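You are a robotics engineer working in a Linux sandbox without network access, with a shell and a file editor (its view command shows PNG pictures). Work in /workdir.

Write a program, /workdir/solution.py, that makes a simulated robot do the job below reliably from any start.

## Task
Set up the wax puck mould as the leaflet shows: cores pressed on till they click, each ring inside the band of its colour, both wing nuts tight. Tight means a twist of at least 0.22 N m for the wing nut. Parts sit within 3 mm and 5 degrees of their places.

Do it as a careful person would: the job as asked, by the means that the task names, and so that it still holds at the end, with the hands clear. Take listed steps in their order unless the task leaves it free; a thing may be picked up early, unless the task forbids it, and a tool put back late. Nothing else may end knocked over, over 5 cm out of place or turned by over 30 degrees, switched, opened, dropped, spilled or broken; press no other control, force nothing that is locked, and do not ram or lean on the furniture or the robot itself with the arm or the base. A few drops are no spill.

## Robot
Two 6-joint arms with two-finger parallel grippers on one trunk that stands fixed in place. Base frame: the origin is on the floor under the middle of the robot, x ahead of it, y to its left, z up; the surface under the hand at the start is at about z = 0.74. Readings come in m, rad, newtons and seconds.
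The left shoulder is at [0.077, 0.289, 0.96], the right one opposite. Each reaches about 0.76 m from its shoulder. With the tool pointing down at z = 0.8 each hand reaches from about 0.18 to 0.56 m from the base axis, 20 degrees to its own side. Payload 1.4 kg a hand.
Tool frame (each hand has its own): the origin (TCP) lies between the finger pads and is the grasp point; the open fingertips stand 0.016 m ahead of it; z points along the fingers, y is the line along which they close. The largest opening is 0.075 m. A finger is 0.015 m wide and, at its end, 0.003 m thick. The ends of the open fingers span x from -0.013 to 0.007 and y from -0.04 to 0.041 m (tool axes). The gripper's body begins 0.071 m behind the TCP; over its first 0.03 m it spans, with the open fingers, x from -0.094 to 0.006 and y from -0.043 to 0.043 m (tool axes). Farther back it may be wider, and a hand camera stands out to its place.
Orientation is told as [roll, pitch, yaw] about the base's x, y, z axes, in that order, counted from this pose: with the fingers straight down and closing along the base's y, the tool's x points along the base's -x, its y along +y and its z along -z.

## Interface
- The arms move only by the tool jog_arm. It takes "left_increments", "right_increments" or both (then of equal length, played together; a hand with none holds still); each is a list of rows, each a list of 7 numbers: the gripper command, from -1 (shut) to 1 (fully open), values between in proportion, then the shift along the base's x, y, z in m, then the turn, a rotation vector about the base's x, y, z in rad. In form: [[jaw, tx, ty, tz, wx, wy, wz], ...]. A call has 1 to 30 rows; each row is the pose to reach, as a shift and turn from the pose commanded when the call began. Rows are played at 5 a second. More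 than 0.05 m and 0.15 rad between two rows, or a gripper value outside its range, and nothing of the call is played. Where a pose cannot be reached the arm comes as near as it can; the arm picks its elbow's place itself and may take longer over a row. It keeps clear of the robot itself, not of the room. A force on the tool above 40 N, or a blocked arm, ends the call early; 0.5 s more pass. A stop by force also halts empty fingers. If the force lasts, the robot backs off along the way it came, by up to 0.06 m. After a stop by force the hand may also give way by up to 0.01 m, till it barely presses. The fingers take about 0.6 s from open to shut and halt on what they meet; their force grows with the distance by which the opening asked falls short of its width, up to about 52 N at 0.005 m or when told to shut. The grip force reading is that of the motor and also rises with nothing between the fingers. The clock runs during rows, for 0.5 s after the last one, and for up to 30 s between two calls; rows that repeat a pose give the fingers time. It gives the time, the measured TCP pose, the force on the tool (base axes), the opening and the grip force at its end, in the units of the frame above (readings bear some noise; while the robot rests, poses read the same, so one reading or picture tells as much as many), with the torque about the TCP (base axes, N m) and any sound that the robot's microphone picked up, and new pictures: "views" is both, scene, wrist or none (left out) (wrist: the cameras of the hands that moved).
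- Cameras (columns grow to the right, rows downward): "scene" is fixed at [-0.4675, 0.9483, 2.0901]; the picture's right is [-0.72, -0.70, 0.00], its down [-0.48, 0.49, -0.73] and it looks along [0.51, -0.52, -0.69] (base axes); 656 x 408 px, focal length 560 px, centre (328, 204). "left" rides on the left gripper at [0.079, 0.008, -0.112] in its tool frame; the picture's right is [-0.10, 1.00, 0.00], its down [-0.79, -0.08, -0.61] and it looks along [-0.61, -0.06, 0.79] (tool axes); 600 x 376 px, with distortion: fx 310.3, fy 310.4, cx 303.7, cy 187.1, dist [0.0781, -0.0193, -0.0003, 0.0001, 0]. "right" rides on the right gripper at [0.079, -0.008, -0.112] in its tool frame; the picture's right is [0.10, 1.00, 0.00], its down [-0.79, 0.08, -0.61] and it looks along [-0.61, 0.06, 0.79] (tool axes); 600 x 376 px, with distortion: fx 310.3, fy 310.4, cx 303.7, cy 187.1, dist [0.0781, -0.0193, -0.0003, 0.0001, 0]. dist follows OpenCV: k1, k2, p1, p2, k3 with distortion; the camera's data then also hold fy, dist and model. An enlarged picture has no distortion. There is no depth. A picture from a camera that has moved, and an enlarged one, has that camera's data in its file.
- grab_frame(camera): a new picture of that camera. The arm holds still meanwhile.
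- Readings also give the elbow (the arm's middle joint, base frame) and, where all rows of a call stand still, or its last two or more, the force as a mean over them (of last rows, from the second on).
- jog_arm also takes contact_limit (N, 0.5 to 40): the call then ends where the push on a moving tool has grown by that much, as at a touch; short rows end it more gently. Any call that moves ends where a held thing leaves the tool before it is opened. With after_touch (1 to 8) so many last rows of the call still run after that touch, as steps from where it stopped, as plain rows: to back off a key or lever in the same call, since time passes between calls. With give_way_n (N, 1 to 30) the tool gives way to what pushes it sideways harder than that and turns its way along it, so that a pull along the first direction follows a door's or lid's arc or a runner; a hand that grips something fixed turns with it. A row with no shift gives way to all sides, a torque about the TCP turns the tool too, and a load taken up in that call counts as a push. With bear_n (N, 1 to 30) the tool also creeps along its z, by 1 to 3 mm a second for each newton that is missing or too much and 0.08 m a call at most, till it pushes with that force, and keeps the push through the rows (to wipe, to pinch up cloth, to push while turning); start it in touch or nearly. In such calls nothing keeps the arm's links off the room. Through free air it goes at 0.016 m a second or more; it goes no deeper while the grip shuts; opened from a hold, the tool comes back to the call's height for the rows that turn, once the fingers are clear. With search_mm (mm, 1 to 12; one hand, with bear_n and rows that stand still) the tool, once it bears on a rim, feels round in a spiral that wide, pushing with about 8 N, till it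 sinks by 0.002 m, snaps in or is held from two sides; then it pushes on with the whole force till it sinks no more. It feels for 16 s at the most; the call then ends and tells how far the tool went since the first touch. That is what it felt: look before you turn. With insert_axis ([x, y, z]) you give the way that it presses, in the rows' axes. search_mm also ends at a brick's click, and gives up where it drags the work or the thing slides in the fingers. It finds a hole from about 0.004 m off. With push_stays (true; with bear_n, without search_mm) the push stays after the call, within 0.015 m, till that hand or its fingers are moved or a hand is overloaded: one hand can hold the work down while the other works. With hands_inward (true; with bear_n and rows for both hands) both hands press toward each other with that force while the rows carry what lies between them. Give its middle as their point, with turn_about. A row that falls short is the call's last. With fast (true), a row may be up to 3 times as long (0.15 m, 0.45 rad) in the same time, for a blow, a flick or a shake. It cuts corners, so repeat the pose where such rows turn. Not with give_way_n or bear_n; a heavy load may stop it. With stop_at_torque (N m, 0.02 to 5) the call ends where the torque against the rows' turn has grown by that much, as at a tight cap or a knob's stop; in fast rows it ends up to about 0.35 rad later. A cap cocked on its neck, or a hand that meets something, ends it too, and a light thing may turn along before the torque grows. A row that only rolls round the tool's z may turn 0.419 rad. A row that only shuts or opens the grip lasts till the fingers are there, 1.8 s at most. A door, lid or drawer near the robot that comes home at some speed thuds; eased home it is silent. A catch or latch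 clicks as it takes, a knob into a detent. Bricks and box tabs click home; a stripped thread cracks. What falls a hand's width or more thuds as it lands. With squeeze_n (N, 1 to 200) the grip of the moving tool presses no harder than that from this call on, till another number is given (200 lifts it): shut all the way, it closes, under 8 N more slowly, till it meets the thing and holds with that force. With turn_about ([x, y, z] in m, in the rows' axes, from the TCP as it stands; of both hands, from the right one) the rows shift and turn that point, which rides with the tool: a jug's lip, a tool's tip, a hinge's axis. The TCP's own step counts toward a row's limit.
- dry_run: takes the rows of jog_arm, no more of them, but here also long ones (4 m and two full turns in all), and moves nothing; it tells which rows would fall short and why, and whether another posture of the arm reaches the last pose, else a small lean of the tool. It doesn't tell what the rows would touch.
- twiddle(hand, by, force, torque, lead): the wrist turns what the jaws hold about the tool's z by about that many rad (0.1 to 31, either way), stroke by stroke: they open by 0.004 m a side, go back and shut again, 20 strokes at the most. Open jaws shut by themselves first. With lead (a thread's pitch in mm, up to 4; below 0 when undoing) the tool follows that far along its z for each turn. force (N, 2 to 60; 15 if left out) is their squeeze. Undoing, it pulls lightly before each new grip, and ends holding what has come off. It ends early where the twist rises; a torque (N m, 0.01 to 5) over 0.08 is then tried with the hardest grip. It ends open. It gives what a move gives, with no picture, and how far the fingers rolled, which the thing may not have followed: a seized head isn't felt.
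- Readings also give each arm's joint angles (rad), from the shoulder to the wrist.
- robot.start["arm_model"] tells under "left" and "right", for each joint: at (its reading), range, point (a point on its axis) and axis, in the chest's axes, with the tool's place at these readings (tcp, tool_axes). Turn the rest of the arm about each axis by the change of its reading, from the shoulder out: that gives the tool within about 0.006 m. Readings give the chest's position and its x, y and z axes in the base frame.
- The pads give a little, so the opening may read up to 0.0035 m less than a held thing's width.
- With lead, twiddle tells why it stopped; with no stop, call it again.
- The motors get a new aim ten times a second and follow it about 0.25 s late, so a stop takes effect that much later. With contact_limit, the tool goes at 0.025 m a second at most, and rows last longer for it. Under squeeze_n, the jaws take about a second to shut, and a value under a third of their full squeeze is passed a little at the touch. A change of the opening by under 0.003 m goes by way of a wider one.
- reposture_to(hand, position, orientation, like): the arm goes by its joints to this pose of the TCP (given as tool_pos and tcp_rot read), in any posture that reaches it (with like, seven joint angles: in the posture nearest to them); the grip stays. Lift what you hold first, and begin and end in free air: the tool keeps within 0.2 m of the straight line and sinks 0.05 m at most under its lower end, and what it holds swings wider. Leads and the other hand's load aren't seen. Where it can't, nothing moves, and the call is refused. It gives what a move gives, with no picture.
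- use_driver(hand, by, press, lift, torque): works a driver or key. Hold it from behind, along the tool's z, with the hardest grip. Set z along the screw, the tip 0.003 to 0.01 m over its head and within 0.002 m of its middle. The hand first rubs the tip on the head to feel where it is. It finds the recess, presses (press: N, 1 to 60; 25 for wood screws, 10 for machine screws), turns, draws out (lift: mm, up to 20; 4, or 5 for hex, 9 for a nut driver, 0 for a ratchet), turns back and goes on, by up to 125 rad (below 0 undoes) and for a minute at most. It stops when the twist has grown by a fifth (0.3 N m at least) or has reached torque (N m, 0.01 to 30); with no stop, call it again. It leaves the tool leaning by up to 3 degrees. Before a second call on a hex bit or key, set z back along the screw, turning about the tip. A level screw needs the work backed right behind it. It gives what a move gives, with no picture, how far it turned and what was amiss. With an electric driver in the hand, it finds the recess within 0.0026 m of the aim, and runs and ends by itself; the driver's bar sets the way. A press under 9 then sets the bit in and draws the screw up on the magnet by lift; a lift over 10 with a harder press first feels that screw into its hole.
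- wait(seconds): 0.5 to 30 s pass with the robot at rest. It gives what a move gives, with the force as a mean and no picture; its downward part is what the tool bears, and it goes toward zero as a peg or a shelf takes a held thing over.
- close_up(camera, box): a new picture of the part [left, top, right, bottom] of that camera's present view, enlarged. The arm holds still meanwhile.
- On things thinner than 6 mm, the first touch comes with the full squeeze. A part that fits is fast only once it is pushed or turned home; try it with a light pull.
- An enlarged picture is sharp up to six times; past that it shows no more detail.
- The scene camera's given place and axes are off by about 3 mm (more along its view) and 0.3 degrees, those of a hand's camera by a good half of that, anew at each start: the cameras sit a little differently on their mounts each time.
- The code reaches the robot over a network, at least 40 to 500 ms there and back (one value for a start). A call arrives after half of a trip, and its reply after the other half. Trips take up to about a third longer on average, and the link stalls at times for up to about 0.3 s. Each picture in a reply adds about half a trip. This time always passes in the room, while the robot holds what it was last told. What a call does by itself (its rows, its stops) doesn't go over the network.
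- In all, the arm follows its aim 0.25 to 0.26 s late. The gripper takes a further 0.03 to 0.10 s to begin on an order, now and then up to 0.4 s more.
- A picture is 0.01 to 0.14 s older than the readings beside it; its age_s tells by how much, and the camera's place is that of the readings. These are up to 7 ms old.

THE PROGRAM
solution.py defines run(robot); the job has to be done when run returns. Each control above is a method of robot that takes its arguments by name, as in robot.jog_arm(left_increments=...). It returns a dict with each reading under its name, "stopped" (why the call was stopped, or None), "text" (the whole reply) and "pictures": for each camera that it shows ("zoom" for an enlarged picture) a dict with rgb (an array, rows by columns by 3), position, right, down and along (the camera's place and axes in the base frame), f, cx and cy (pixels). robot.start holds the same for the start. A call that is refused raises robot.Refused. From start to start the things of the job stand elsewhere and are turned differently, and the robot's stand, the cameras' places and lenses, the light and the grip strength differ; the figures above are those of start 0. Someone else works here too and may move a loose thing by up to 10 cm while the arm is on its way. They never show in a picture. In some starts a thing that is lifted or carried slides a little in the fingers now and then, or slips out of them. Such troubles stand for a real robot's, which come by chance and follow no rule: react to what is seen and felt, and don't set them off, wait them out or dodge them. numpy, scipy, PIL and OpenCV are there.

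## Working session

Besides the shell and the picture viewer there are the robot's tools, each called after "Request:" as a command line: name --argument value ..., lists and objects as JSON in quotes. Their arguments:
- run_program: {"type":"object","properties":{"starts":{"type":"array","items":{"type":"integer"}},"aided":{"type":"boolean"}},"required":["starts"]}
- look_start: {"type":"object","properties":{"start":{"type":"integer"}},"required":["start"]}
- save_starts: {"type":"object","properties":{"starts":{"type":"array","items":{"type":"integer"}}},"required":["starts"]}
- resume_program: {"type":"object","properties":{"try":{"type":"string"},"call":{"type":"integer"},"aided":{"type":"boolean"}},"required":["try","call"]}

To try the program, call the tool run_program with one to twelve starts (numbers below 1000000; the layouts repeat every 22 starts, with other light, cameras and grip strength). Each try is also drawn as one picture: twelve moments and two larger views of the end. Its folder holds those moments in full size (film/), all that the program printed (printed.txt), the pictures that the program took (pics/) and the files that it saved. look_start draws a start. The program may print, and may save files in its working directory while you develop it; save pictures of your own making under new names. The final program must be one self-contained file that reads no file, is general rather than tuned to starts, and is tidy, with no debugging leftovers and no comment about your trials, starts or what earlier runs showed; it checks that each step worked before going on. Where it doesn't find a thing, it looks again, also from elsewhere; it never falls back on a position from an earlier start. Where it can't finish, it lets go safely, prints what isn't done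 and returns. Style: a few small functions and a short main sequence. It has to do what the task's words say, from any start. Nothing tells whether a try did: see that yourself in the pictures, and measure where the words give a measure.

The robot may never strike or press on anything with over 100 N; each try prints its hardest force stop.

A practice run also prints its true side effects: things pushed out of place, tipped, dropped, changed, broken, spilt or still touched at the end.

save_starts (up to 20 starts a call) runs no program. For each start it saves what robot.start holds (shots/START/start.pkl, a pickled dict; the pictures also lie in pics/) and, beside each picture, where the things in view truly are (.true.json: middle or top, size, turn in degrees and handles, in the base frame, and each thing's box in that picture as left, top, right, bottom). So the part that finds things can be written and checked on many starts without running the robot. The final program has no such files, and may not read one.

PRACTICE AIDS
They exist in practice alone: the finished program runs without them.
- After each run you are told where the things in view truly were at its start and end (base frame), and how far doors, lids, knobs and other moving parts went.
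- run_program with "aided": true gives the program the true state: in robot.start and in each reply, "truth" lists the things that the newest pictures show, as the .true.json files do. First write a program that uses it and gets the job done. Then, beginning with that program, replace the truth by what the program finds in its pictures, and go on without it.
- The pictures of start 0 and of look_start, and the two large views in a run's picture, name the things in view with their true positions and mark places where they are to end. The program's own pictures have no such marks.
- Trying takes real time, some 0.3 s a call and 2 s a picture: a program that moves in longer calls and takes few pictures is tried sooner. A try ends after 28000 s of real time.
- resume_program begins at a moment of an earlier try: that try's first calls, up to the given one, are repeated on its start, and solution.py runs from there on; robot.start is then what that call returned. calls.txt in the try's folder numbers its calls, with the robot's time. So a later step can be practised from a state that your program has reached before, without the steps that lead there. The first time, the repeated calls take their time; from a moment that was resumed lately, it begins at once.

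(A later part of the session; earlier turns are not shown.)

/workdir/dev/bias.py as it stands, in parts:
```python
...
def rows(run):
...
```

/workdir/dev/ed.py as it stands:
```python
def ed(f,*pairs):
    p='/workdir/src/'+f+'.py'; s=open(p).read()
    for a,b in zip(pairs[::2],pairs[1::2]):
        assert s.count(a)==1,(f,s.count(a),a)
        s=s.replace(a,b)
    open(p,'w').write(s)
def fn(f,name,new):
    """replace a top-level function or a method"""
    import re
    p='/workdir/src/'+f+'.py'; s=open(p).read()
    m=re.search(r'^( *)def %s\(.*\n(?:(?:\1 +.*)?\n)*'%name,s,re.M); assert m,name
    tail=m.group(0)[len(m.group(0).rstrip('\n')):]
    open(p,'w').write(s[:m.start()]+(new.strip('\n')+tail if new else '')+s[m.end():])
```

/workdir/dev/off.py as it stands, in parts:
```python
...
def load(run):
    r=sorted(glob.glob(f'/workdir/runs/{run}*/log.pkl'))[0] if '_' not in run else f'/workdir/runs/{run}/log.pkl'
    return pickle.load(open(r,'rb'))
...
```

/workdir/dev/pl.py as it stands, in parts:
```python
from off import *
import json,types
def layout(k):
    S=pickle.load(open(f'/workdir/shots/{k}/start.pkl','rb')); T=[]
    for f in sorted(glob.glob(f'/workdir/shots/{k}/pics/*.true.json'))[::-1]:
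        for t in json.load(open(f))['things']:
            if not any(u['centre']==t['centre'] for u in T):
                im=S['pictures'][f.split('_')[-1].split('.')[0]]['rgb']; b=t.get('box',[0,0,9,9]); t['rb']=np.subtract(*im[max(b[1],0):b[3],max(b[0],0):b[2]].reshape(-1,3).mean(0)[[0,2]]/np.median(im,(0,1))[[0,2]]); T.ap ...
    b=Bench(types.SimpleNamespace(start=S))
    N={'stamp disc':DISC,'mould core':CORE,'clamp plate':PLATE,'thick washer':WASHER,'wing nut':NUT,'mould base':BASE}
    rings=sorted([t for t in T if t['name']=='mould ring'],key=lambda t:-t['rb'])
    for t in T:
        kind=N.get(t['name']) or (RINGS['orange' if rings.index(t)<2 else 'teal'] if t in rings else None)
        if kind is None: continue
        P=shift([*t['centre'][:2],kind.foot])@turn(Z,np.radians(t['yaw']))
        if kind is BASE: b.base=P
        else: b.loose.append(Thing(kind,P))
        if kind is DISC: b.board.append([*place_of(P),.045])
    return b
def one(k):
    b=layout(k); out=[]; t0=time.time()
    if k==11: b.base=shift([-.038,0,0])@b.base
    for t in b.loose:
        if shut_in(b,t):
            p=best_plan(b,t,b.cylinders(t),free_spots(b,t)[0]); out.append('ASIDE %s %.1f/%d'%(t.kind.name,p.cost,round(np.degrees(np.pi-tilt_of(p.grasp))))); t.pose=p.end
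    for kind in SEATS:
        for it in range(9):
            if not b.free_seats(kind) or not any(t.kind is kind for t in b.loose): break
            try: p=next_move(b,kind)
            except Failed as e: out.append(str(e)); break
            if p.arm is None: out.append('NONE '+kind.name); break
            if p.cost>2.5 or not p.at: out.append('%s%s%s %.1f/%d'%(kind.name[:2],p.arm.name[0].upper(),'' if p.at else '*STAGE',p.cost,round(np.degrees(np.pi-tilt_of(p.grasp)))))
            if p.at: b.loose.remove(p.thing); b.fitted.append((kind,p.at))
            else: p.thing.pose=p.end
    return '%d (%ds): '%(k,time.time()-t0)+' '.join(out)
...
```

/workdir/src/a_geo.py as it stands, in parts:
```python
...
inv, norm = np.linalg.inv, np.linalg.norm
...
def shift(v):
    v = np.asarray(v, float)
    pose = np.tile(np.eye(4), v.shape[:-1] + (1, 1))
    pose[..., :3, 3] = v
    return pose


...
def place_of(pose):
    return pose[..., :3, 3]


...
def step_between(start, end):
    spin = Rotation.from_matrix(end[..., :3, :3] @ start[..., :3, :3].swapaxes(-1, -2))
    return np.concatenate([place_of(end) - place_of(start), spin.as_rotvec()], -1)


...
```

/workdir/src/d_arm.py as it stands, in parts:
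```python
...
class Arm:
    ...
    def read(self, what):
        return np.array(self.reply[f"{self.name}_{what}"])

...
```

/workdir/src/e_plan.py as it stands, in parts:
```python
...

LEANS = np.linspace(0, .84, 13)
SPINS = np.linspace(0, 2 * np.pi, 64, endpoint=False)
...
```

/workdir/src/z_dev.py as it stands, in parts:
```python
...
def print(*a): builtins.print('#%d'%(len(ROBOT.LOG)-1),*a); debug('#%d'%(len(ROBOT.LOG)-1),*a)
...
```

```bash
cd /workdir && grep -v "^cal\|^ \[\|^\[" runs/032_start1/debug.txt | cut -c1-220 | sed -n '1,200p'
```

```text
disc [(0.75, [0.519, 0.302, 0.757]), (0.74, [0.517, 0.368, 0.758]), (0.7, [0.514, 0.5, 0.76]), (0.7, [0.515, 0.434, 0.759])]
core [(0.9, [0.481, -0.272, 0.746]), (0.81, [0.459, -0.142, 0.742]), (0.79, [0.368, -0.057, 0.741]), (0.78, [0.438, -0.082, 0.741])]
orange ring [(0.85, [0.562, 0.598, 0.741]), (0.83, [0.281, 0.219, 0.739])]
teal ring [(0.84, [0.652, 0.321, 0.74]), (0.83, [0.252, 0.343, 0.74])]
clamp plate [(0.62, [0.591, -0.155, 0.74])]
washer [(0.53, [0.396, -0.223, 0.737]), (0.51, [0.394, 0.119, 0.74])]
wing nut [(0.52, [0.259, -0.227, 0.738]), (0.48, [0.727, -0.164, 0.743])]
MOVE disc left (0.041, -0.04) cost 1.6 lean 0.63 [0.515 0.434 0.759] #54
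  #56 see disc 0.97 [ 1.3  0.8  0.5  6.1 -0.6  0. ]
  #62 see disc 0.97 [ 0.1 -0.3 -0.   6.  -1.  -0. ]
  grasp miss [1.353 0.899 1.194]
  #64 see disc 0.99 [ 0.4 -0.6 -0.2 -0.6  0.7 -0. ]
  #66 stopped: stopped in row 8 (left hand): the held thing left the tool; the commanded pose is now the measured one
#66 Setback: stopped in row 8 (left hand): the held thing left the tool; the commanded pose is now the measured one
disc [(0.75, [0.521, 0.303, 0.753]), (0.73, [0.519, 0.371, 0.753]), (0.72, [0.518, 0.434, 0.758]), (0.7, [0.514, 0.501, 0.758])]
core [(0.88, [0.365, -0.054, 0.742]), (0.86, [0.482, -0.271, 0.744]), (0.84, [0.439, -0.081, 0.743]), (0.82, [0.459, -0.142, 0.745]), (0.44, [0.446, -0.113, 0.759])]
orange ring [(0.41, [0.281, 0.22, 0.739]), (0.32, [0.561, 0.598, 0.741])]
teal ring [(0.85, [0.651, 0.321, 0.74]), (0.82, [0.251, 0.344, 0.741])]
clamp plate [(0.43, [0.591, -0.155, 0.741])]
washer [(0.58, [0.392, 0.12, 0.739]), (0.5, [0.393, -0.223, 0.743])]
wing nut [(0.54, [0.732, -0.177, 0.741]), (0.46, [0.256, -0.226, 0.742])]
MOVE disc left (0.041, -0.04) cost 1.5 lean 0.63 [0.518 0.434 0.758] #94
  #96 see disc 0.97 [ 1.3  0.3  1.8  7.7 -1.2  0. ]
  #100 see disc 0.98 [-0.3 -0.1  0.1  7.5 -1.2 -0. ]
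  grasp miss [ 0.183  1.37  -0.53 ]
  #102 see disc 0.99 [ 0.6 -0.9  0.3 -3.7  4.8 -0. ]
  #104 stopped: stopped in row 8 (left hand): the held thing left the tool; the commanded pose is now the measured one
#104 Setback: stopped in row 8 (left hand): the held thing left the tool; the commanded pose is now the measured one
disc [(0.78, [0.52, 0.369, 0.755]), (0.75, [0.521, 0.434, 0.755]), (0.73, [0.518, 0.504, 0.753]), (0.73, [0.523, 0.302, 0.752])]
core [(0.9, [0.48, -0.274, 0.747]), (0.8, [0.368, -0.059, 0.74]), (0.78, [0.439, -0.084, 0.741]), (0.76, [0.458, -0.145, 0.742])]
orange ring [(0.86, [0.563, 0.598, 0.742]), (0.85, [0.282, 0.221, 0.739])]
teal ring [(0.82, [0.653, 0.321, 0.74]), (0.47, [0.253, 0.344, 0.739])]
clamp plate [(0.61, [0.591, -0.156, 0.74])]
washer [(0.58, [0.394, 0.122, 0.74]), (0.46, [0.395, -0.225, 0.738])]
wing nut [(0.54, [0.258, -0.228, 0.738]), (0.46, [0.732, -0.179, 0.741])]
MOVE disc left (0.041, -0.04) cost 34.4 lean 0.63 [0.518 0.504 0.753] #132
  #134 see disc 0.98 [-3.2 -3.2  8.4  6.6 -0.4 -0. ]
  #141 see disc 0.99 [-0.1  0.9 -0.2  6.  -0.6 -0. ]
  grasp miss [ 0.059 -0.113 -1.477]
  #143 see disc 0.99 [-0.4 -0.3 -0.7 -1.2  3.9  0. ]
  #146 see disc 0.94 [ 1.1 -0.1 -0.1 -4.8  7.9 -0. ]
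  #147 see mould 0.82 [-1.6 -1.8  1.1 -3.4 -2.1 -0.8]
  peck 0 [0. 0. 0.] [ 0.5  0.  -0.8]
  #150 see disc 0.89 [0.4 0.7 0.1 0.8 5.8 0. ]
  #151 see mould 0.77 [-1.   0.4 -0.7 -0.6  2.  -1.2]
  peck 1 [0. 0. 0.] [ -0.6  -0.3 -10. ]
  pressed [-0.833 -0.061 -0.058 -1.241 -7.528  0.858]
  #157 see mould 0.86 [ 0.1  0.1  0.8  0.1 -0.4  0.2]
  #158 see disc 0.93 [-0.6  0.2  0.1 -0.   0.6  0. ]
MOVE disc left (0.041, 0.04) cost 1.1 lean 0.49 [0.52  0.369 0.755] #158
  #160 see disc 0.93 [-2.5  0.4  4.5  7.3  0.1 -0. ]
  #164 see disc 0.96 [-0.2 -1.  -0.1  6.7 -0.2  0. ]
  grasp miss [-0.919 -0.508 -0.234]
  #166 see disc 0.98 [ 0.2  0.   2.   1.9 -1.2 -0. ]
  #169 see disc 1.00 [ 0.2  0.3 -0.7 -1.3  2.3 -0. ]
  #170 see mould 0.90 [ 0.6 -0.8  0.   1.5  0.4 -0.6]
  peck 0 [0. 0. 0.] [ 1.8 -0.2 -0.5]
  #173 see disc 1.00 [ 0.5  0.  -0.   0.1  9.9  0. ]
  #174 see mould 0.79 [ 0.   1.4 -0.6  1.6  0.5  1.5]
  peck 1 [0. 0. 0.] [ -1.3  -1.6 -11.2]
  pressed [-0.35  -1.288  0.237  2.958 -6.464 -1.224]
  #180 see mould 0.85 [ 0.  -0.3  0.9 -0.7 -1.6  0.3]
  #181 see disc 0.95 [-0.7  0.1  0.2  0.1  0.8 -0. ]
MOVE disc left (-0.041, 0.04) cost 0.7 lean 0.00 [0.523 0.302 0.752] #181
  #183 see disc 0.91 [-4.6  0.2  7.3  6.3 -0.5 -0. ]
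  #188 see disc 0.96 [-0.1  0.3  0.1  7.3  1.3 -0. ]
  grasp miss [-0.244 -0.91  -1.536]
  #190 see disc 0.96 [ 0.9  0.   0.4 -1.5 -4.1 -0. ]
  #193 see disc 0.98 [ 1.  -0.8  0.8 -8.5  3.7 -0. ]
  #194 see mould 0.72 [-0.6  0.8 -0.7  1.4  1.3  0.4]
  peck 0 [0. 0. 0.] [ -2.   -0.5 -10.8]
  pressed [-1.852 -0.073 -0.846  1.595  9.13  -1.287]
  #201 see mould 0.75 [-0.5 -0.3 -0.  -0.2  1.4 -1.2]
  #202 see disc 0.96 [-0.3 -0.1  0.1  1.8 -0.7  0. ]
MOVE disc left (-0.041, -0.04) cost 0.6 lean 0.42 [0.521 0.434 0.755] #202
  #204 see disc 0.97 [-2.3 -1.2  5.5  5.1  0.6 -0. ]
  #208 see disc 0.98 [-0.1 -0.4  0.   4.1  0.6 -0. ]
  grasp miss [ 0.23  -0.312  0.942]
  #210 see disc 0.99 [ 1.  -0.1  0.9  4.1 -1.3 -0. ]
  #213 see disc 0.99 [ 0.  -1.1  0.5 -1.5 -1.8 -0. ]
  #214 see mould 0.82 [ 0.3 -0.8 -0.2 -2.1 -1.   0.8]
  peck 0 [0. 0. 0.] [ -1.5  -0.  -12.3]
  pressed [-1.376  0.457 -0.874  7.409  6.175  1.655]
  #221 see mould 0.80 [-0.3 -0.4  0.5 -1.3 -0.5 -1. ]
  #222 see disc 0.95 [-0.4  0.4 -0.3  1.1  1.9  0. ]
MOVE core left (0.041, -0.04) cost 1.4 lean 0.63 [ 0.458 -0.145  0.742] #222
  #224 see core 0.71 [ -1.8   8.4  -0.7 -10.5   3.7  -0. ]
  #230 see core 0.94 [ 0.2 -0.5  0.  -5.3  6.7  0. ]
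  grasp miss [ 1.112 -1.235  0.916]
  #232 see core 0.96 [  0.1  -0.2  -0.2 -19.2   4.7  -0. ]
  #235 see core 0.94 [-0.6  0.6  0.3  4.5 -4.   0. ]
  #236 see mould 0.60 [ 0.5 -0.2 -0.5  0.5 -0.9  0. ]
  #238 heard snap
  peck 0 [0. 0. 0.] [ -0.5  -0.  -10.7]
  #242 stopped: stopped in row 6 (left hand): the arm was blocked; the commanded pose is now the measured one
#242 Setback: stopped in row 6 (left hand): the arm was blocked; the commanded pose is now the measured one
  #243 heard pop
  #248 see core 1.00 [ -0.   -0.2  -0.3 -18.4  -4.2  -0. ]
core [(0.9, [0.481, -0.272, 0.745]), (0.8, [0.46, -0.152, 0.743]), (0.79, [0.439, -0.083, 0.741]), (0.78, [0.368, -0.057, 0.741]), (0.43, [0.357, -0.03, 0.752])]
orange ring [(0.86, [0.562, 0.599, 0.742]), (0.86, [0.281, 0.22, 0.74])]
teal ring [(0.85, [0.252, 0.344, 0.74]), (0.85, [0.652, 0.321, 0.741])]
clamp plate [(0.62, [0.591, -0.156, 0.74])]
washer [(0.6, [0.394, 0.12, 0.738]), (0.48, [0.396, -0.224, 0.738])]
wing nut [(0.55, [0.256, -0.23, 0.746]), (0.32, [0.519, 0.12, 0.799]), (0.3, [0.489, 0.183, 0.803]), (0.3, [0.59, 0.147, 0.8]), (0.28, [0.711, -0.142, 0.756]), (0.28, [0.729, -0.178, 0.742])]
MOVE core left (-0.041, 0.04) cost 1.7 lean 0.00 [ 0.368 -0.057  0.741] #275
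  #278 see core 0.99 [ -1.7   8.9   0.2 -10.1  12.9  -0. ]
  #286 see core 0.92 [-0.6 -0.  -0.8 -4.2  3.1  0. ]
  grasp miss [ 0.86  -0.765 -0.828]
  #288 see core 1.00 [ 1.4 -0.1 -0.5 -8.4  7.2  0. ]
  #292 see core 0.93 [-0.4 -1.3 -0.6  9.9  6.8  0. ]
  #293 see mould 0.86 [-2.  -1.   0.4  3.1  2.1 -0.5]
  peck 0 [0. 0. 0.] [-1.   1.9 -8.2]
  #297 heard snap
  pressed [ 0.205  2.579 -1.914 10.724 -7.956  4.316]
  #301 see mould 0.86 [ 0.3  0.4 -0.   0.1  0.3  0.8]
  #302 see core 1.00 [ 0.   0.   0.2  2.8 -0.6 -0. ]
MOVE core right (-0.041, -0.04) cost 1.5 lean 0.63 [ 0.481 -0.272  0.745] #302
  #305 see core 1.00 [  3.2   1.3  -2.  -22.1 -20.8  -0. ]
  #309 see core 0.75 [  2.3   0.4  -2.4 -17.   -2.7  -0. ]
  grasp miss [ 1.501 -0.44  -2.861]
  #313 see core 0.74 [  0.2  -0.3   0.1 -16.1  -2.8  -0. ]
  grasp miss [-0.543 -0.099 -0.801]
  #315 see core 0.92 [ -0.4  -0.1   0.4  -1.6 -11.4  -0. ]
  #318 see core 0.92 [-1.  -1.1  0.1  5.7 -8.7  0. ]
  #319 see mould 0.80 [ 0.2 -0.1 -0.6 -5.3 -0.8  2.3]
  peck 0 [0. 0. 0.] [ 0.6 -0.9 -8.3]
  #322 heard snap
  pressed [ 1.33  -0.175 -0.026 -4.187 -4.457  1.567]
  #326 see mould 0.80 [ 0.6  0.1 -0.2 -1.1 -0.8 -0.3]
  #327 see core 1.00 [ -0.3  -0.4   0.9  17.2 -19.6  -0. ]
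MOVE core left (0.041, -0.04) cost 1.4 lean 0.70 [ 0.46  -0.152  0.743] #327
  #330 see core 0.71 [ -3.2   7.1  -1.6 -11.9   4.6  -0. ]
  #334 see core 0.88 [ 0.8 -0.9 -0.3 -5.4  8.8  0. ]
  grasp miss [ 0.914 -0.407 -0.664]
  #336 see core 0.98 [ 0.1  0.2  0.4 -9.2 -4.7  0. ]
  #339 see core 0.92 [  0.9  -0.3   0.4   1.9 -18.7   0. ]
  #340 see mould 0.59 [-0.7 -1.2  1.4 -0.8 -0.7 -2.6]
  peck 0 [0. 0. 0.] [-0.2  0.5 -8.5]
  #343 heard snap
  pressed [ 0.202 -0.171 -0.845 -3.628  7.085 -0.222]
  #347 see mould 0.76 [ 0.1 -0.2  0.2 -1.8 -1.3 -0.5]
  #348 see core 0.95 [ -0.2  -0.    0.3 -15.3 -23.9   0. ]
MOVE core left (0.041, 0.04) cost 0.7 lean 0.49 [ 0.439 -0.083  0.741] #348
  #350 see core 1.00 [ -2.8   7.1  -0.5 -16.7  -4.4  -0. ]
  #354 see core 0.95 [ 0.8  0.2 -0.3 -5.4  4.3 -0. ]
  grasp miss [ 0.997 -0.132  0.777]
  #356 see core 1.00 [ 0.5 -0.7  0.3 -4.6 -6.9 -0. ]
  #359 see core 1.00 [-0.5  0.2  0.4 -5.6 -8.2 -0. ]
  #360 see mould 0.88 [ 0.5  0.6 -0.2  5.4 -1.  -0.4]
  peck 0 [0. 0. 0.] [-0.8  1.1 -9. ]
  #364 heard snap
  pressed [-0.646  1.987 -1.652  1.766  3.723  4.857]
  #368 see mould 0.88 [-0.   0.1  0.4 -0.1 -0.2  0.4]
  #369 see core 1.00 [ -0.3   0.    0.3  -5.7 -19.7  -0. ]
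MOVE orange ring left (-0.041, -0.04) cost 1.1 lean 0.42 [0.281 0.22  0.74 ] #369
  #371 see orange ring 0.98 [-0.4 -1.3  0.5 -2.8  5.2  0. ]
  #375 see orange ring 0.98 [-0.3  0.4 -0.1 -1.3  6.  -0. ]
  grasp miss [0.254 0.047 0.013]
  #377 see orange ring 0.96 [ 0.1  0.6  0.4 -1.5  7.2  0. ]
  #379 stopped: stopped in row 1 (left hand): the held thing left the tool; the commanded pose is now the measured one
#379 Setback: stopped in row 1 (left hand): the held thing left the tool; the commanded pose is now the measured one
orange ring [(0.77, [0.276, 0.221, 0.739])]
teal ring [(0.85, [0.651, 0.32, 0.74]), (0.82, [0.251, 0.344, 0.74])]
clamp plate [(0.44, [0.59, -0.154, 0.741])]
washer [(0.57, [0.393, 0.119, 0.738]), (0.52, [0.395, -0.223, 0.737])]
wing nut [(0.6, [0.733, -0.176, 0.739]), (0.49, [0.717, -0.157, 0.752]), (0.48, [0.258, -0.226, 0.738]), (0.34, [0.512, 0.106, 0.806]), (0.33, [0.619, 0.111, 0.756]), (0.31, [0.594, 0.181, 0.747])]
MOVE orange ring left (-0.041, -0.04) cost 1.0 lean 0.42 [0.276 0.221 0.739] #407
  #409 see orange ring 0.98 [ 0.2 -0.8  1.3 -2.5  5.2  0. ]
  #413 see orange ring 0.98 [-0.3  0.3  0.4 -1.9  6.1 -0. ]
  grasp miss [0.305 0.04  0.033]
  #415 see orange ring 0.99 [ 0.4  0.2  0.7 -0.7  1.6 -0. ]
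  #418 see orange ring 0.14 [ 0.6  0.7  0.7  8.2 -2.9 -0. ]
#418 Setback: the orange ring is not where it was
  #424 see orange ring 0.98 [ 1.  -0.4  1.5 -0.7  6.3  0. ]
orange ring [(0.87, [0.562, 0.598, 0.742]), (0.83, [0.278, 0.222, 0.74])]
teal ring [(0.49, [0.653, 0.321, 0.74]), (0.43, [0.252, 0.344, 0.74])]
clamp plate [(0.62, [0.591, -0.156, 0.741])]
washer [(0.58, [0.394, 0.121, 0.738]), (0.52, [0.397, -0.223, 0.735])]
wing nut [(0.55, [0.257, -0.229, 0.744]), (0.32, [0.552, 0.079, 0.745]), (0.29, [0.731, -0.176, 0.736]), (0.28, [0.474, 0.181, 0.797]), (0.27, [0.581, 0.154, 0.802]), (0.25, [0.516, 0.168, 0.752])]
MOVE wing nut left None cost 36.2 lean 0.42 [0.552 0.079 0.745] #451
  #453 see wing nut 0.30 [ -7.8   0.8   4.9  -3.   -3.5 202.9]
#453 Setback: the wing nut is not where it was
orange ring [(0.87, [0.562, 0.598, 0.742]), (0.84, [0.278, 0.222, 0.739])]
teal ring [(0.41, [0.653, 0.321, 0.74]), (0.39, [0.252, 0.344, 0.74])]
clamp plate [(0.61, [0.591, -0.156, 0.741])]
washer [(0.58, [0.393, 0.121, 0.739]), (0.48, [0.396, -0.224, 0.736])]
wing nut [(0.54, [0.256, -0.23, 0.745]), (0.32, [0.729, -0.176, 0.738]), (0.31, [0.552, 0.079, 0.745]), (0.31, [0.58, 0.153, 0.803]), (0.3, [0.623, 0.124, 0.759]), (0.27, [0.515, 0.168, 0.753])]
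MOVE orange ring left (-0.041, -0.04) cost 1.0 lean 0.42 [0.278 0.222 0.739] #480
  #482 see orange ring 0.04 [ 1.2 -2.5  1.4 -0.5 -0.2 -0. ]
#482 Setback: the orange ring is not where it was
#482 Not done: 2 x orange ring not fitted, 2 x teal ring not fitted, 1 x clamp plate not fitted, 2 x washer not fitted, 2 x wing nut not fitted, 2 x wing nut not tight
cpu 291 408
```

```bash
cd /workdir && cat > dev/slips.py <<'E'
from off import *
for r in sorted(glob.glob('/workdir/runs/*/log.pkl')):
    name=r.split('/')[-2]
    if name[:3]<(sys.argv[1] if len(sys.argv)>1 else '020'): continue
    L=pickle.load(open(r,'rb')); kind=None; t0=None; n=0
    for k,(nm,kw,d) in enumerate(L):
        if d.get('note',{}).get('kind') not in (None,'mould','stud'): kind=d['note']['kind']
        if nm!='jog_arm': continue
        h='left' if 'left_increments' in kw else 'right'; rows=kw[h+'_increments']
        if 'squeeze_n' in kw and rows[0][0]==-1: t0=d['clock']; p0=np.array(d[h+'_tool_pos']); n+=1
        if d.get('stopped') and 'left the tool' in d['stopped'] and rows[0][0]==-1:
            print(name,k,kind,'grip no',n,'dt %.1f'%(d['clock']-t0),((np.array(d[h+'_tool_pos'])-p0)*1000).round(),d.get('heard'))
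    print(name,'grips',n)
E
cd dev && python3 slips.py; cd ..; python3 - <<'E'
import pickle
L=pickle.load(open('/workdir/runs/032_start3/log.pkl','rb'))
for k in range(len(L)-1,0,-1):
    t=L[k][2].get('truth')
    if t:
        for u in (t if isinstance(t,list) else t['things']):
            if 'core' in u['name']: print(k,u)
        if k<len(L)-12: break
E
```

```text
020_start21 9 wing nut grip no 1 dt 4.2 [ 2. -3.  6.] None
020_start21 grips 3
021_start21 grips 0
022_start21 grips 0
023_start21 grips 2
024_start1 grips 0
024_start11 grips 0
025_start14 grips 0
025_start16 grips 0
025_start17 grips 0
025_start20 grips 0
025_start3 grips 0
025_start4 grips 0
025_start7 grips 0
025_start9 grips 0
026_start0 grips 11
026_start8 grips 17
027_start0 113 disc grip no 3 dt 4.9 [  33. -141.  112.] None
027_start0 151 disc grip no 4 dt 6.9 [ -10. -272.   49.] None
027_start0 grips 5
027_start8 104 disc grip no 1 dt 3.0 [ 3.  0. 29.] None
027_start8 grips 18
028_start8 grips 0
029_start8 grips 0
030_start8 grips 0
031_start16 grips 18
031_start21 84 disc grip no 2 dt 3.0 [ 1.  1. 30.] None
031_start21 grips 20
032_start1 66 disc grip no 1 dt 4.8 [ 57. -70. 112.] None
032_start1 104 disc grip no 2 dt 4.7 [ 46. -60. 111.] None
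032_start1 379 orange ring grip no 12 dt 3.7 [-3. -0. 28.] None
032_start1 grips 13
032_start12 grips 18
032_start19 92 disc grip no 2 dt 8.3 [  14. -384.   44.] None
032_start19 grips 2
032_start2 350 teal ring grip no 12 dt 4.5 [ 74. -31. 111.] None
032_start2 438 washer grip no 15 dt 4.5 [100.  46. 125.] None
032_start2 grips 19
032_start3 150 core grip no 5 dt 7.5 [-80. 238.  66.] None
032_start3 grips 8
032_start4 grips 17
032_start5 grips 10
032_start6 grips 21
032_start7 grips 17
032_start9 grips 19
321 {'name': 'mould core', 'centre': [0.533, -0.04, 0.766], 'size': [0.015, 0.015, 0.04], 'yaw': 103.0, 'tilt': 108, 'foot_top_z': [0.752, 0.78]}
321 {'name': 'mould core', 'centre': [0.413, -0.055, 0.783], 'size': [0.015, 0.015, 0.04], 'yaw': -71.0, 'tilt': 0, 'foot_top_z': [0.763, 0.803]}
321 {'name': 'mould core', 'centre': [0.415, -0.135, 0.783], 'size': [0.015, 0.015, 0.04], 'yaw': 166.0, 'tilt': 0, 'foot_top_z': [0.763, 0.803]}
320 {'name': 'mould core', 'centre': [0.533, -0.04, 0.766], 'size': [0.015, 0.015, 0.04], 'yaw': 103.0, 'tilt': 108, 'foot_top_z': [0.752, 0.78]}
320 {'name': 'mould core', 'centre': [0.413, -0.055, 0.783], 'size': [0.015, 0.015, 0.04], 'yaw': -71.0, 'tilt': 0, 'foot_top_z': [0.763, 0.803]}
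320 {'name': 'mould core', 'centre': [0.415, -0.135, 0.783], 'size': [0.015, 0.015, 0.04], 'yaw': 166.0, 'tilt': 0, 'foot_top_z': [0.763, 0.803]}
319 {'name': 'mould core', 'centre': [0.533, -0.04, 0.766], 'size': [0.015, 0.015, 0.04], 'yaw': 103.0, 'tilt': 108, 'foot_top_z': [0.752, 0.78]}
319 {'name': 'mould core', 'centre': [0.413, -0.055, 0.783], 'size': [0.015, 0.015, 0.04], 'yaw': -71.0, 'tilt': 0, 'foot_top_z': [0.763, 0.803]}
319 {'name': 'mould core', 'centre': [0.415, -0.135, 0.783], 'size': [0.015, 0.015, 0.04], 'yaw': 166.0, 'tilt': 0, 'foot_top_z': [0.763, 0.803]}
318 {'name': 'mould core', 'centre': [0.533, -0.04, 0.766], 'size': [0.015, 0.015, 0.04], 'yaw': 103.0, 'tilt': 108, 'foot_top_z': [0.752, 0.78]}
318 {'name': 'mould core', 'centre': [0.413, -0.055, 0.783], 'size': [0.015, 0.015, 0.04], 'yaw': -71.0, 'tilt': 0, 'foot_top_z': [0.763, 0.803]}
318 {'name': 'mould core', 'centre': [0.497, -0.133, 0.783], 'size': [0.015, 0.015, 0.04], 'yaw': -126.0, 'tilt': 0, 'foot_top_z': [0.763, 0.803]}
318 {'name': 'mould core', 'centre': [0.415, -0.135, 0.783], 'size': [0.015, 0.015, 0.04], 'yaw': 166.0, 'tilt': 0, 'foot_top_z': [0.763, 0.803]}
317 {'name': 'mould core', 'centre': [0.533, -0.04, 0.766], 'size': [0.015, 0.015, 0.04], 'yaw': 103.0, 'tilt': 108, 'foot_top_z': [0.752, 0.78]}
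317 {'name': 'mould core', 'centre': [0.413, -0.055, 0.783], 'size': [0.015, 0.015, 0.04], 'yaw': -71.0, 'tilt': 0, 'foot_top_z': [0.763, 0.803]}
317 {'name': 'mould core', 'centre': [0.497, -0.133, 0.783], 'size': [0.015, 0.015, 0.04], 'yaw': -126.0, 'tilt': 0, 'foot_top_z': [0.763, 0.803]}
317 {'name': 'mould core', 'centre': [0.415, -0.135, 0.783], 'size': [0.015, 0.015, 0.04], 'yaw': 166.0, 'tilt': 0, 'foot_top_z': [0.763, 0.803]}
316 {'name': 'mould core', 'centre': [0.533, -0.04, 0.766], 'size': [0.015, 0.015, 0.04], 'yaw': 103.0, 'tilt': 108, 'foot_top_z': [0.752, 0.78]}
316 {'name': 'mould core', 'centre': [0.413, -0.055, 0.783], 'size': [0.015, 0.015, 0.04], 'yaw': -71.0, 'tilt': 0, 'foot_top_z': [0.763, 0.803]}
316 {'name': 'mould core', 'centre': [0.415, -0.135, 0.783], 'size': [0.015, 0.015, 0.04], 'yaw': 166.0, 'tilt': 0, 'foot_top_z': [0.763, 0.803]}
315 {'name': 'mould core', 'centre': [0.533, -0.04, 0.766], 'size': [0.015, 0.015, 0.04], 'yaw': 103.0, 'tilt': 108, 'foot_top_z': [0.752, 0.78]}
315 {'name': 'mould core', 'centre': [0.413, -0.055, 0.783], 'size': [0.015, 0.015, 0.04], 'yaw': -71.0, 'tilt': 0, 'foot_top_z': [0.763, 0.803]}
315 {'name': 'mould core', 'centre': [0.497, -0.133, 0.783], 'size': [0.015, 0.015, 0.04], 'yaw': -126.0, 'tilt': 0, 'foot_top_z': [0.763, 0.803]}
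315 {'name': 'mould core', 'centre': [0.415, -0.135, 0.783], 'size': [0.015, 0.015, 0.04], 'yaw': 166.0, 'tilt': 0, 'foot_top_z': [0.763, 0.803]}
314 {'name': 'mould core', 'centre': [0.533, -0.04, 0.766], 'size': [0.015, 0.015, 0.04], 'yaw': 103.0, 'tilt': 108, 'foot_top_z': [0.752, 0.78]}
314 {'name': 'mould core', 'centre': [0.413, -0.055, 0.783], 'size': [0.015, 0.015, 0.04], 'yaw': -71.0, 'tilt': 0, 'foot_top_z': [0.763, 0.803]}
314 {'name': 'mould core', 'centre': [0.497, -0.133, 0.783], 'size': [0.015, 0.015, 0.04], 'yaw': -126.0, 'tilt': 0, 'foot_top_z': [0.763, 0.803]}
314 {'name': 'mould core', 'centre': [0.415, -0.135, 0.783], 'size': [0.015, 0.015, 0.04], 'yaw': 166.0, 'tilt': 0, 'foot_top_z': [0.763, 0.803]}
313 {'name': 'mould core', 'centre': [0.533, -0.04, 0.766], 'size': [0.015, 0.015, 0.04], 'yaw': 103.0, 'tilt': 108, 'foot_top_z': [0.752, 0.78]}
313 {'name': 'mould core', 'centre': [0.413, -0.055, 0.783], 'size': [0.015, 0.015, 0.04], 'yaw': -71.0, 'tilt': 0, 'foot_top_z': [0.763, 0.803]}
313 {'name': 'mould core', 'centre': [0.415, -0.135, 0.783], 'size': [0.015, 0.015, 0.04], 'yaw': 166.0, 'tilt': 0, 'foot_top_z': [0.763, 0.803]}
312 {'name': 'mould core', 'centre': [0.533, -0.04, 0.766], 'size': [0.015, 0.015, 0.04], 'yaw': 103.0, 'tilt': 108, 'foot_top_z': [0.752, 0.78]}
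312 {'name': 'mould core', 'centre': [0.413, -0.055, 0.783], 'size': [0.015, 0.015, 0.04], 'yaw': -71.0, 'tilt': 0, 'foot_top_z': [0.763, 0.803]}
312 {'name': 'mould core', 'centre': [0.497, -0.133, 0.783], 'size': [0.015, 0.015, 0.04], 'yaw': -126.0, 'tilt': 0, 'foot_top_z': [0.763, 0.803]}
312 {'name': 'mould core', 'centre': [0.415, -0.135, 0.783], 'size': [0.015, 0.015, 0.04], 'yaw': 166.0, 'tilt': 0, 'foot_top_z': [0.763, 0.803]}
311 {'name': 'mould core', 'centre': [0.533, -0.04, 0.766], 'size': [0.015, 0.015, 0.04], 'yaw': 103.0, 'tilt': 108, 'foot_top_z': [0.752, 0.78]}
311 {'name': 'mould core', 'centre': [0.413, -0.055, 0.783], 'size': [0.015, 0.015, 0.04], 'yaw': -71.0, 'tilt': 0, 'foot_top_z': [0.763, 0.803]}
311 {'name': 'mould core', 'centre': [0.497, -0.133, 0.783], 'size': [0.015, 0.015, 0.04], 'yaw': -126.0, 'tilt': 0, 'foot_top_z': [0.763, 0.803]}
311 {'name': 'mould core', 'centre': [0.415, -0.135, 0.783], 'size': [0.015, 0.015, 0.04], 'yaw': 166.0, 'tilt': 0, 'foot_top_z': [0.763, 0.803]}
310 {'name': 'mould core', 'centre': [0.533, -0.04, 0.766], 'size': [0.015, 0.015, 0.04], 'yaw': 103.0, 'tilt': 108, 'foot_top_z': [0.752, 0.78]}
310 {'name': 'mould core', 'centre': [0.413, -0.055, 0.783], 'size': [0.015, 0.015, 0.04], 'yaw': -71.0, 'tilt': 0, 'foot_top_z': [0.763, 0.803]}
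310 {'name': 'mould core', 'centre': [0.415, -0.135, 0.783], 'size': [0.015, 0.015, 0.04], 'yaw': 166.0, 'tilt': 0, 'foot_top_z': [0.763, 0.803]}
309 {'name': 'mould core', 'centre': [0.533, -0.04, 0.766], 'size': [0.015, 0.015, 0.04], 'yaw': 103.0, 'tilt': 108, 'foot_top_z': [0.752, 0.78]}
309 {'name': 'mould core', 'centre': [0.413, -0.055, 0.783], 'size': [0.015, 0.015, 0.04], 'yaw': -71.0, 'tilt': 0, 'foot_top_z': [0.763, 0.803]}
309 {'name': 'mould core', 'centre': [0.415, -0.135, 0.783], 'size': [0.015, 0.015, 0.04], 'yaw': 166.0, 'tilt': 0, 'foot_top_z': [0.763, 0.803]}
```

```bash
cd /workdir/dev && cat > cal.py <<'E'
from off import *
for r in sorted(glob.glob('/workdir/runs/03[12]*/log.pkl')):
    L=pickle.load(open(r,'rb'))
    st=next(pickle.loads(d['note']['state']) for _,_,d in L if 'state' in d.get('note',{}))
    tb=next(t for _,_,d in L for t in (d.get('truth') or []) if t['name']=='mould base')
    print(r.split('/')[-2],(place_of(st['base'])[:2]-tb['centre'][:2])*1000,[ (a['error'][:3]*1000).round(0) for a in st['arms']])
E
python3 cal.py; cd ..; grep -c "heard snap" runs/03[12]*/debug.txt | tr '\n' ' '; grep -h "heard" runs/03[12]*/debug.txt | cut -d' ' -f4- | sort | uniq -c; grep -h -B3 "Setback" runs/032_start19/debug.txt runs/032_start5/debug.txt | cut -c1-150
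```

```text
031_start16 [2.01 6.45] [array([ 5., 10.,  3.]), array([-0., -0.,  2.])]
031_start21 [8.13 0.09] [array([-1.,  2., -1.]), array([-0., -0.,  1.])]
032_start1 [ 8.46 12.92] [array([-0.,  0.,  1.]), array([9., 3., 3.])]
032_start12 [7.72 7.35] [array([-12.,  -3.,   1.]), array([-0., -0.,  1.])]
032_start19 [-11.87   6.6 ] [array([-10.,  -4.,   2.]), array([ 1.,  0., -3.])]
032_start2 [-4.43 -0.96] [array([0., 0., 1.]), array([ 5., -2., -2.])]
032_start3 [-5.77  5.55] [array([-27.,   7.,   2.]), array([ 0., -0.,  2.])]
032_start4 [0.43 0.08] [array([-4., -0.,  2.]), array([0., 0., 2.])]
032_start5 [-1.23 -8.5 ] [array([-2., -2.,  2.]), array([ 1., -1., -3.])]
032_start6 [4.81 3.51] [array([-5.,  2.,  3.]), array([-0., -0.,  2.])]
032_start7 [-6.47  7.21] [array([-23.,   5.,   0.]), array([ 0., -0.,  3.])]
032_start9 [5.75 1.37] [array([16., -1., -1.]), array([-0., -0.,  6.])]
runs/031_start16/debug.txt:4 runs/031_start21/debug.txt:4 runs/032_start1/debug.txt:5 runs/032_start12/debug.txt:4 runs/032_start19/debug.txt:0 runs/032_start2/debug.txt:4 runs/032_start3/debug.txt:3 runs/032_start4/debug.txt:4 runs/032_start5/debug.txt:4 runs/032_start6/debug.txt:4 runs/032_start7/debug.txt:4 runs/032_start9/debug.txt:4       1 heard pop
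     44 heard snap
  grasp miss [0.924 1.276 0.118]
  #90 see disc 0.99 [-0.6 -1.2 -0.6 -3.   2.   0. ]
  #92 stopped: stopped in row 18 (right hand): the held thing left the tool; the commanded pose is now the measured one
#92 Setback: stopped in row 18 (right hand): the held thing left the tool; the commanded pose is now the measured one
--
wing nut [(0.55, [0.599, -0.374, 0.738]), (0.54, [0.42, -0.27, 0.739]), (0.38, [0.449, -0.063, 0.794]), (0.28, [0.453, -0.147, 0.796])]
MOVE disc right (-0.041, 0.04) cost 29.5 lean 0.70 [ 0.448 -0.137  0.742] #120
  #122 see disc 0.23 [-4.3 -2.3  6.2 -2.9 -4.6  0. ]
#122 Setback: the disc is not where it was
--
wing nut [(0.61, [0.42, -0.271, 0.739]), (0.58, [0.597, -0.373, 0.739])]
MOVE disc right (-0.041, -0.04) cost 42.6 lean 0.42 [0.485 0.038 0.745] #149
  #151 see disc 0.22 [ 1.3  5.8  8.8 -5.9  0.1  0. ]
#151 Setback: the disc is not where it was
--
wing nut [(0.61, [0.421, -0.271, 0.737]), (0.55, [0.596, -0.373, 0.741])]
MOVE disc right (0.041, -0.04) cost 33.4 lean 0.56 [0.483 0.106 0.746] #178
  #180 see disc 0.24 [5.4 4.  7.6 0.4 1.6 0. ]
#180 Setback: the disc is not where it was
--
wing nut [(0.69, [0.364, -0.373, 0.737]), (0.64, [0.683, -0.084, 0.737]), (0.27, [0.544, 0.194, 0.734])]
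MOVE wing nut right None cost 3.0 lean 0.77 [ 0.683 -0.084  0.737] #54
  #56 see wing nut 0.00 [-0.6  0.7  0.5  0.6 -0.6 23.9]
#56 Setback: the wing nut is not where it was
--
  pressed [ 0.47  -0.109  0.137  0.169  3.095  5.373]
  #342 see mould 0.70 [ 1.  -0.6  1.   1.8 -1.2 -3.4]
  #343 see orange ring 0.93 [ 1.  -0.1 -0.5  0.9 -3.8  0. ]
#343 Setback: a part or its place is out of reach
--
clamp plate [(0.42, [0.677, -0.305, 0.739])]
washer [(0.56, [0.237, -0.177, 0.737]), (0.54, [0.3, -0.047, 0.739])]
wing nut [(0.63, [0.362, -0.373, 0.739]), (0.62, [0.684, -0.165, 0.738]), (0.28, [0.552, 0.095, 0.797]), (0.27, [0.457, 0.027, 0.8]), (0.27, [0.539, -
#370 Setback: a part or its place is out of reach
--
clamp plate [(0.24, [0.677, -0.305, 0.739])]
washer [(0.56, [0.237, -0.177, 0.738]), (0.55, [0.301, -0.046, 0.738])]
wing nut [(0.67, [0.685, -0.164, 0.738]), (0.67, [0.363, -0.374, 0.737]), (0.39, [0.46, 0.019, 0.798]), (0.33, [0.583, 0.034, 0.744]), (0.31, [0.536, 
#396 Setback: a part or its place is out of reach
--
clamp plate [(0.51, [0.676, -0.304, 0.74])]
washer [(0.6, [0.306, -0.04, 0.737]), (0.59, [0.238, -0.176, 0.737])]
wing nut [(0.65, [0.365, -0.374, 0.735]), (0.6, [0.685, -0.156, 0.742]), (0.3, [0.497, -0.046, 0.746]), (0.27, [0.572, 0.04, 0.757]), (0.26, [0.549, 0
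#422 Setback: a part or its place is out of reach
```

```bash
cd /workdir/dev && python3 - <<'E'
from ed import *
ed('e_plan','LEANS = np.linspace(0, .84, 13)','LEANS = np.linspace(0, .98, 15)')
s=open('pl.py').read()
s=s.replace("P=shift([*t['centre'][:2],kind.foot])@","P=shift([float(os.environ.get('DX',0)),0,0])@shift([*t['centre'][:2],kind.foot])@").replace("import json,types","import json,types,os").replace("    if k==11: b.base=shift([-.038,0,0])@b.base\n","")
open('pl.py','w').write(s)
E
time DX=.01 python3 pl.py
```

```text
0 (17s): coR 2.8/48
1 (17s): clR 4.0/52
2 (17s): orL 3.5/52
3 (15s): orL 3.0/48
4 (16s): orR 2.5/44 teL 2.9/44
5 (19s): teL 24.5/56
6 (21s): orL*STAGE 3.2/16
7 (17s): 
8 (16s): orL 4.7/48
9 (15s): 
10 (16s): ASIDE washer 1.3/32 teR 3.5/44
11 (39s): diL 7.9/56 diR 5.1/52 coR 5.1/56 coR 3.2/52 orR 5.1/52 teL 8.9/56
12 (18s): ASIDE washer 1.8/36
13 (17s): ASIDE washer 1.8/36
14 (18s): orL 3.9/44
15 (20s): 
16 (26s): coR 2.9/48 orL 5.6/52
17 (19s): coR 3.1/48
18 (18s): 
19 (23s): coR 3.2/48 orL 3.5/52 teR 6.2/52 teL 4.9/52
20 (17s): 
21 (16s): 
real	3m41.053s
user	7m4.709s
sys	0m2.208s
```

```bash
cd /workdir/dev && cat > shares.py <<'E'
from off import *
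import collections
D=collections.defaultdict(list)
for r in sorted(glob.glob('/workdir/runs/%s*/log.pkl'%sys.argv[1])):
    L=pickle.load(open(r,'rb')); jaw={'left':1,'right':1}; first=False; phase='pick'
    for k,(nm,kw,d) in enumerate(L):
        if nm=='jog_arm':
            h='left' if 'left_increments' in kw else 'right'; j=kw[h+'_increments'][0][0]
            if jaw[h]==-1 and j>-1: phase='after'
            jaw[h]=j
        n=d.get('note',{})
        if 'share' in n:
            ctx='held' if jaw[n['arm']]==-1 else 'first' if first else phase
            D[n['kind'].split()[-1],ctx].append(n['share']); first=first and n['kind']=='mould'
            st=step_between(n['guess'],n['fit'])*1000
            if ctx=='held' and n['kind'] not in('mould','stud') and (norm(st[:3])>2.5 or norm(st[3:])>45): print(r.split('/')[-2],k,n['kind'],round(n['share'],2),st.round(0))
        if 'state' in n: first=True; phase='pick'
for k in sorted(D): print(k,len(D[k]),np.sort(D[k])[:6],np.percentile(D[k],[10,50]))
E
python3 shares.py 03[12]
```

```text
031_start16 202 core 0.83 [ 1.  1.  3. -1.  5.  0.]
031_start21 326 orange ring 0.64 [  1.  -0.   3. -12.  -6.  -0.]
032_start12 345 teal ring 0.62 [ 1. -0.  3. 14. -7.  0.]
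032_start12 370 teal ring 0.99 [0. 1. 2. 2. 0. 0.]
032_start12 377 teal ring 0.93 [  1.  -0.  -3.  -5. -11.  -0.]
032_start12 465 wing nut 0.35 [   1.   -1.    0.    0.   -0. -282.]
032_start12 469 wing nut 0.6 [  -0.   -1.    0.    6.  -10. -107.]
032_start2 174 core 0.88 [  1.  -1.   3. -17.  -0.   0.]
032_start2 275 orange ring 0.58 [-0.  1.  3. -1. -8.  0.]
032_start2 278 orange ring 0.83 [ 2. -2. -1. -2. -6.  0.]
032_start4 476 wing nut 0.52 [-1.  2.  0. -4.  3. 28.]
032_start4 485 wing nut 0.81 [ -1.  -1.   2.  22. -18.   2.]
032_start5 328 orange ring 0.48 [ 1.  1.  2.  9.  4. -0.]
032_start6 284 orange ring 0.87 [ 2.  2.  1. 15. -5.  0.]
032_start7 146 disc 0.99 [-1. -0. -3. -8. 11.  0.]
032_start7 169 core 0.85 [ 1.  0.  3. -1.  3.  0.]
032_start7 227 core 1.0 [ 1.  0.  2. -1. -3. -0.]
032_start7 347 teal ring 1.0 [ 1. -1.  2. -5. -6. -0.]
032_start7 376 teal ring 0.61 [ -0.  -1.  -3. -13.  -7.  -0.]
032_start7 381 teal ring 0.95 [ 1.  2. -2. 17.  4. -0.]
032_start9 368 core 0.7 [  1.   1.  -3. -11. -12.  -0.]
032_start9 371 core 0.86 [ -3.  -1.   0.  21. -23.   0.]
032_start9 681 wing nut 0.66 [-1. -1.  2. 18. 20. -7.]
('core', 'after') 46 [0.88 0.91 0.95 0.95 0.96 0.97] [0.97 1.  ]
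('core', 'first') 47 [0.71 0.71 0.73 0.84 0.93 0.94] [0.94 1.  ]
('core', 'held') 120 [0.65 0.69 0.69 0.7  0.7  0.72] [0.79 0.93]
('core', 'pick') 58 [0.67 0.74 0.75 0.78 0.82 0.83] [0.84 0.94]
('disc', 'after') 46 [0.55 0.89 0.89 0.9  0.91 0.91] [0.91 0.94]
('disc', 'first') 53 [0.22 0.23 0.24 0.91 0.93 0.93] [0.93 0.96]
('disc', 'held') 109 [0.25 0.78 0.89 0.91 0.92 0.93] [0.94 0.98]
('disc', 'pick') 71 [0.94 0.94 0.95 0.95 0.95 0.95] [0.95 0.97]
('mould', 'after') 154 [0.45 0.46 0.54 0.55 0.57 0.58] [0.64 0.77]
('mould', 'first') 38 [0.58 0.63 0.64 0.65 0.65 0.66] [0.65 0.78]
('mould', 'held') 277 [0.45 0.45 0.49 0.49 0.52 0.52] [0.58 0.75]
('nut', 'after') 19 [0.75 0.75 0.75 0.76 0.76 0.76] [0.75 0.78]
('nut', 'first') 51 [0.   0.3  0.63 0.67 0.69 0.7 ] [0.7  0.81]
('nut', 'held') 101 [0.35 0.52 0.56 0.57 0.6  0.6 ] [0.64 0.71]
('nut', 'pick') 277 [0.58 0.6  0.6  0.63 0.67 0.67] [0.73 0.82]
('plate', 'after') 8 [0.58 0.61 0.63 0.64 0.65 0.66] [0.6  0.65]
('plate', 'first') 8 [0.4  0.4  0.44 0.46 0.48 0.49] [0.4  0.47]
('plate', 'held') 17 [0.35 0.49 0.5  0.54 0.54 0.54] [0.5  0.57]
('plate', 'pick') 10 [0.5  0.52 0.52 0.53 0.57 0.59] [0.52 0.58]
('ring', 'after') 37 [0.66 0.75 0.83 0.84 0.84 0.85] [0.84 0.89]
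('ring', 'first') 43 [0.   0.04 0.19 0.19 0.74 0.78] [0.75 0.9 ]
('ring', 'held') 103 [0.14 0.17 0.37 0.47 0.48 0.58] [0.66 0.93]
('ring', 'pick') 50 [0.63 0.68 0.71 0.75 0.76 0.78] [0.78 0.96]
('stud', 'held') 38 [0.4  0.41 0.42 0.46 0.69 0.77] [0.62 0.83]
('washer', 'after') 18 [0.42 0.44 0.48 0.51 0.63 0.63] [0.47 0.66]
('washer', 'first') 20 [0.04 0.54 0.56 0.58 0.61 0.61] [0.56 0.68]
('washer', 'held') 39 [0.32 0.32 0.33 0.35 0.47 0.51] [0.45 0.81]
('washer', 'pick') 35 [0.33 0.35 0.37 0.37 0.42 0.43] [0.39 0.79]
```

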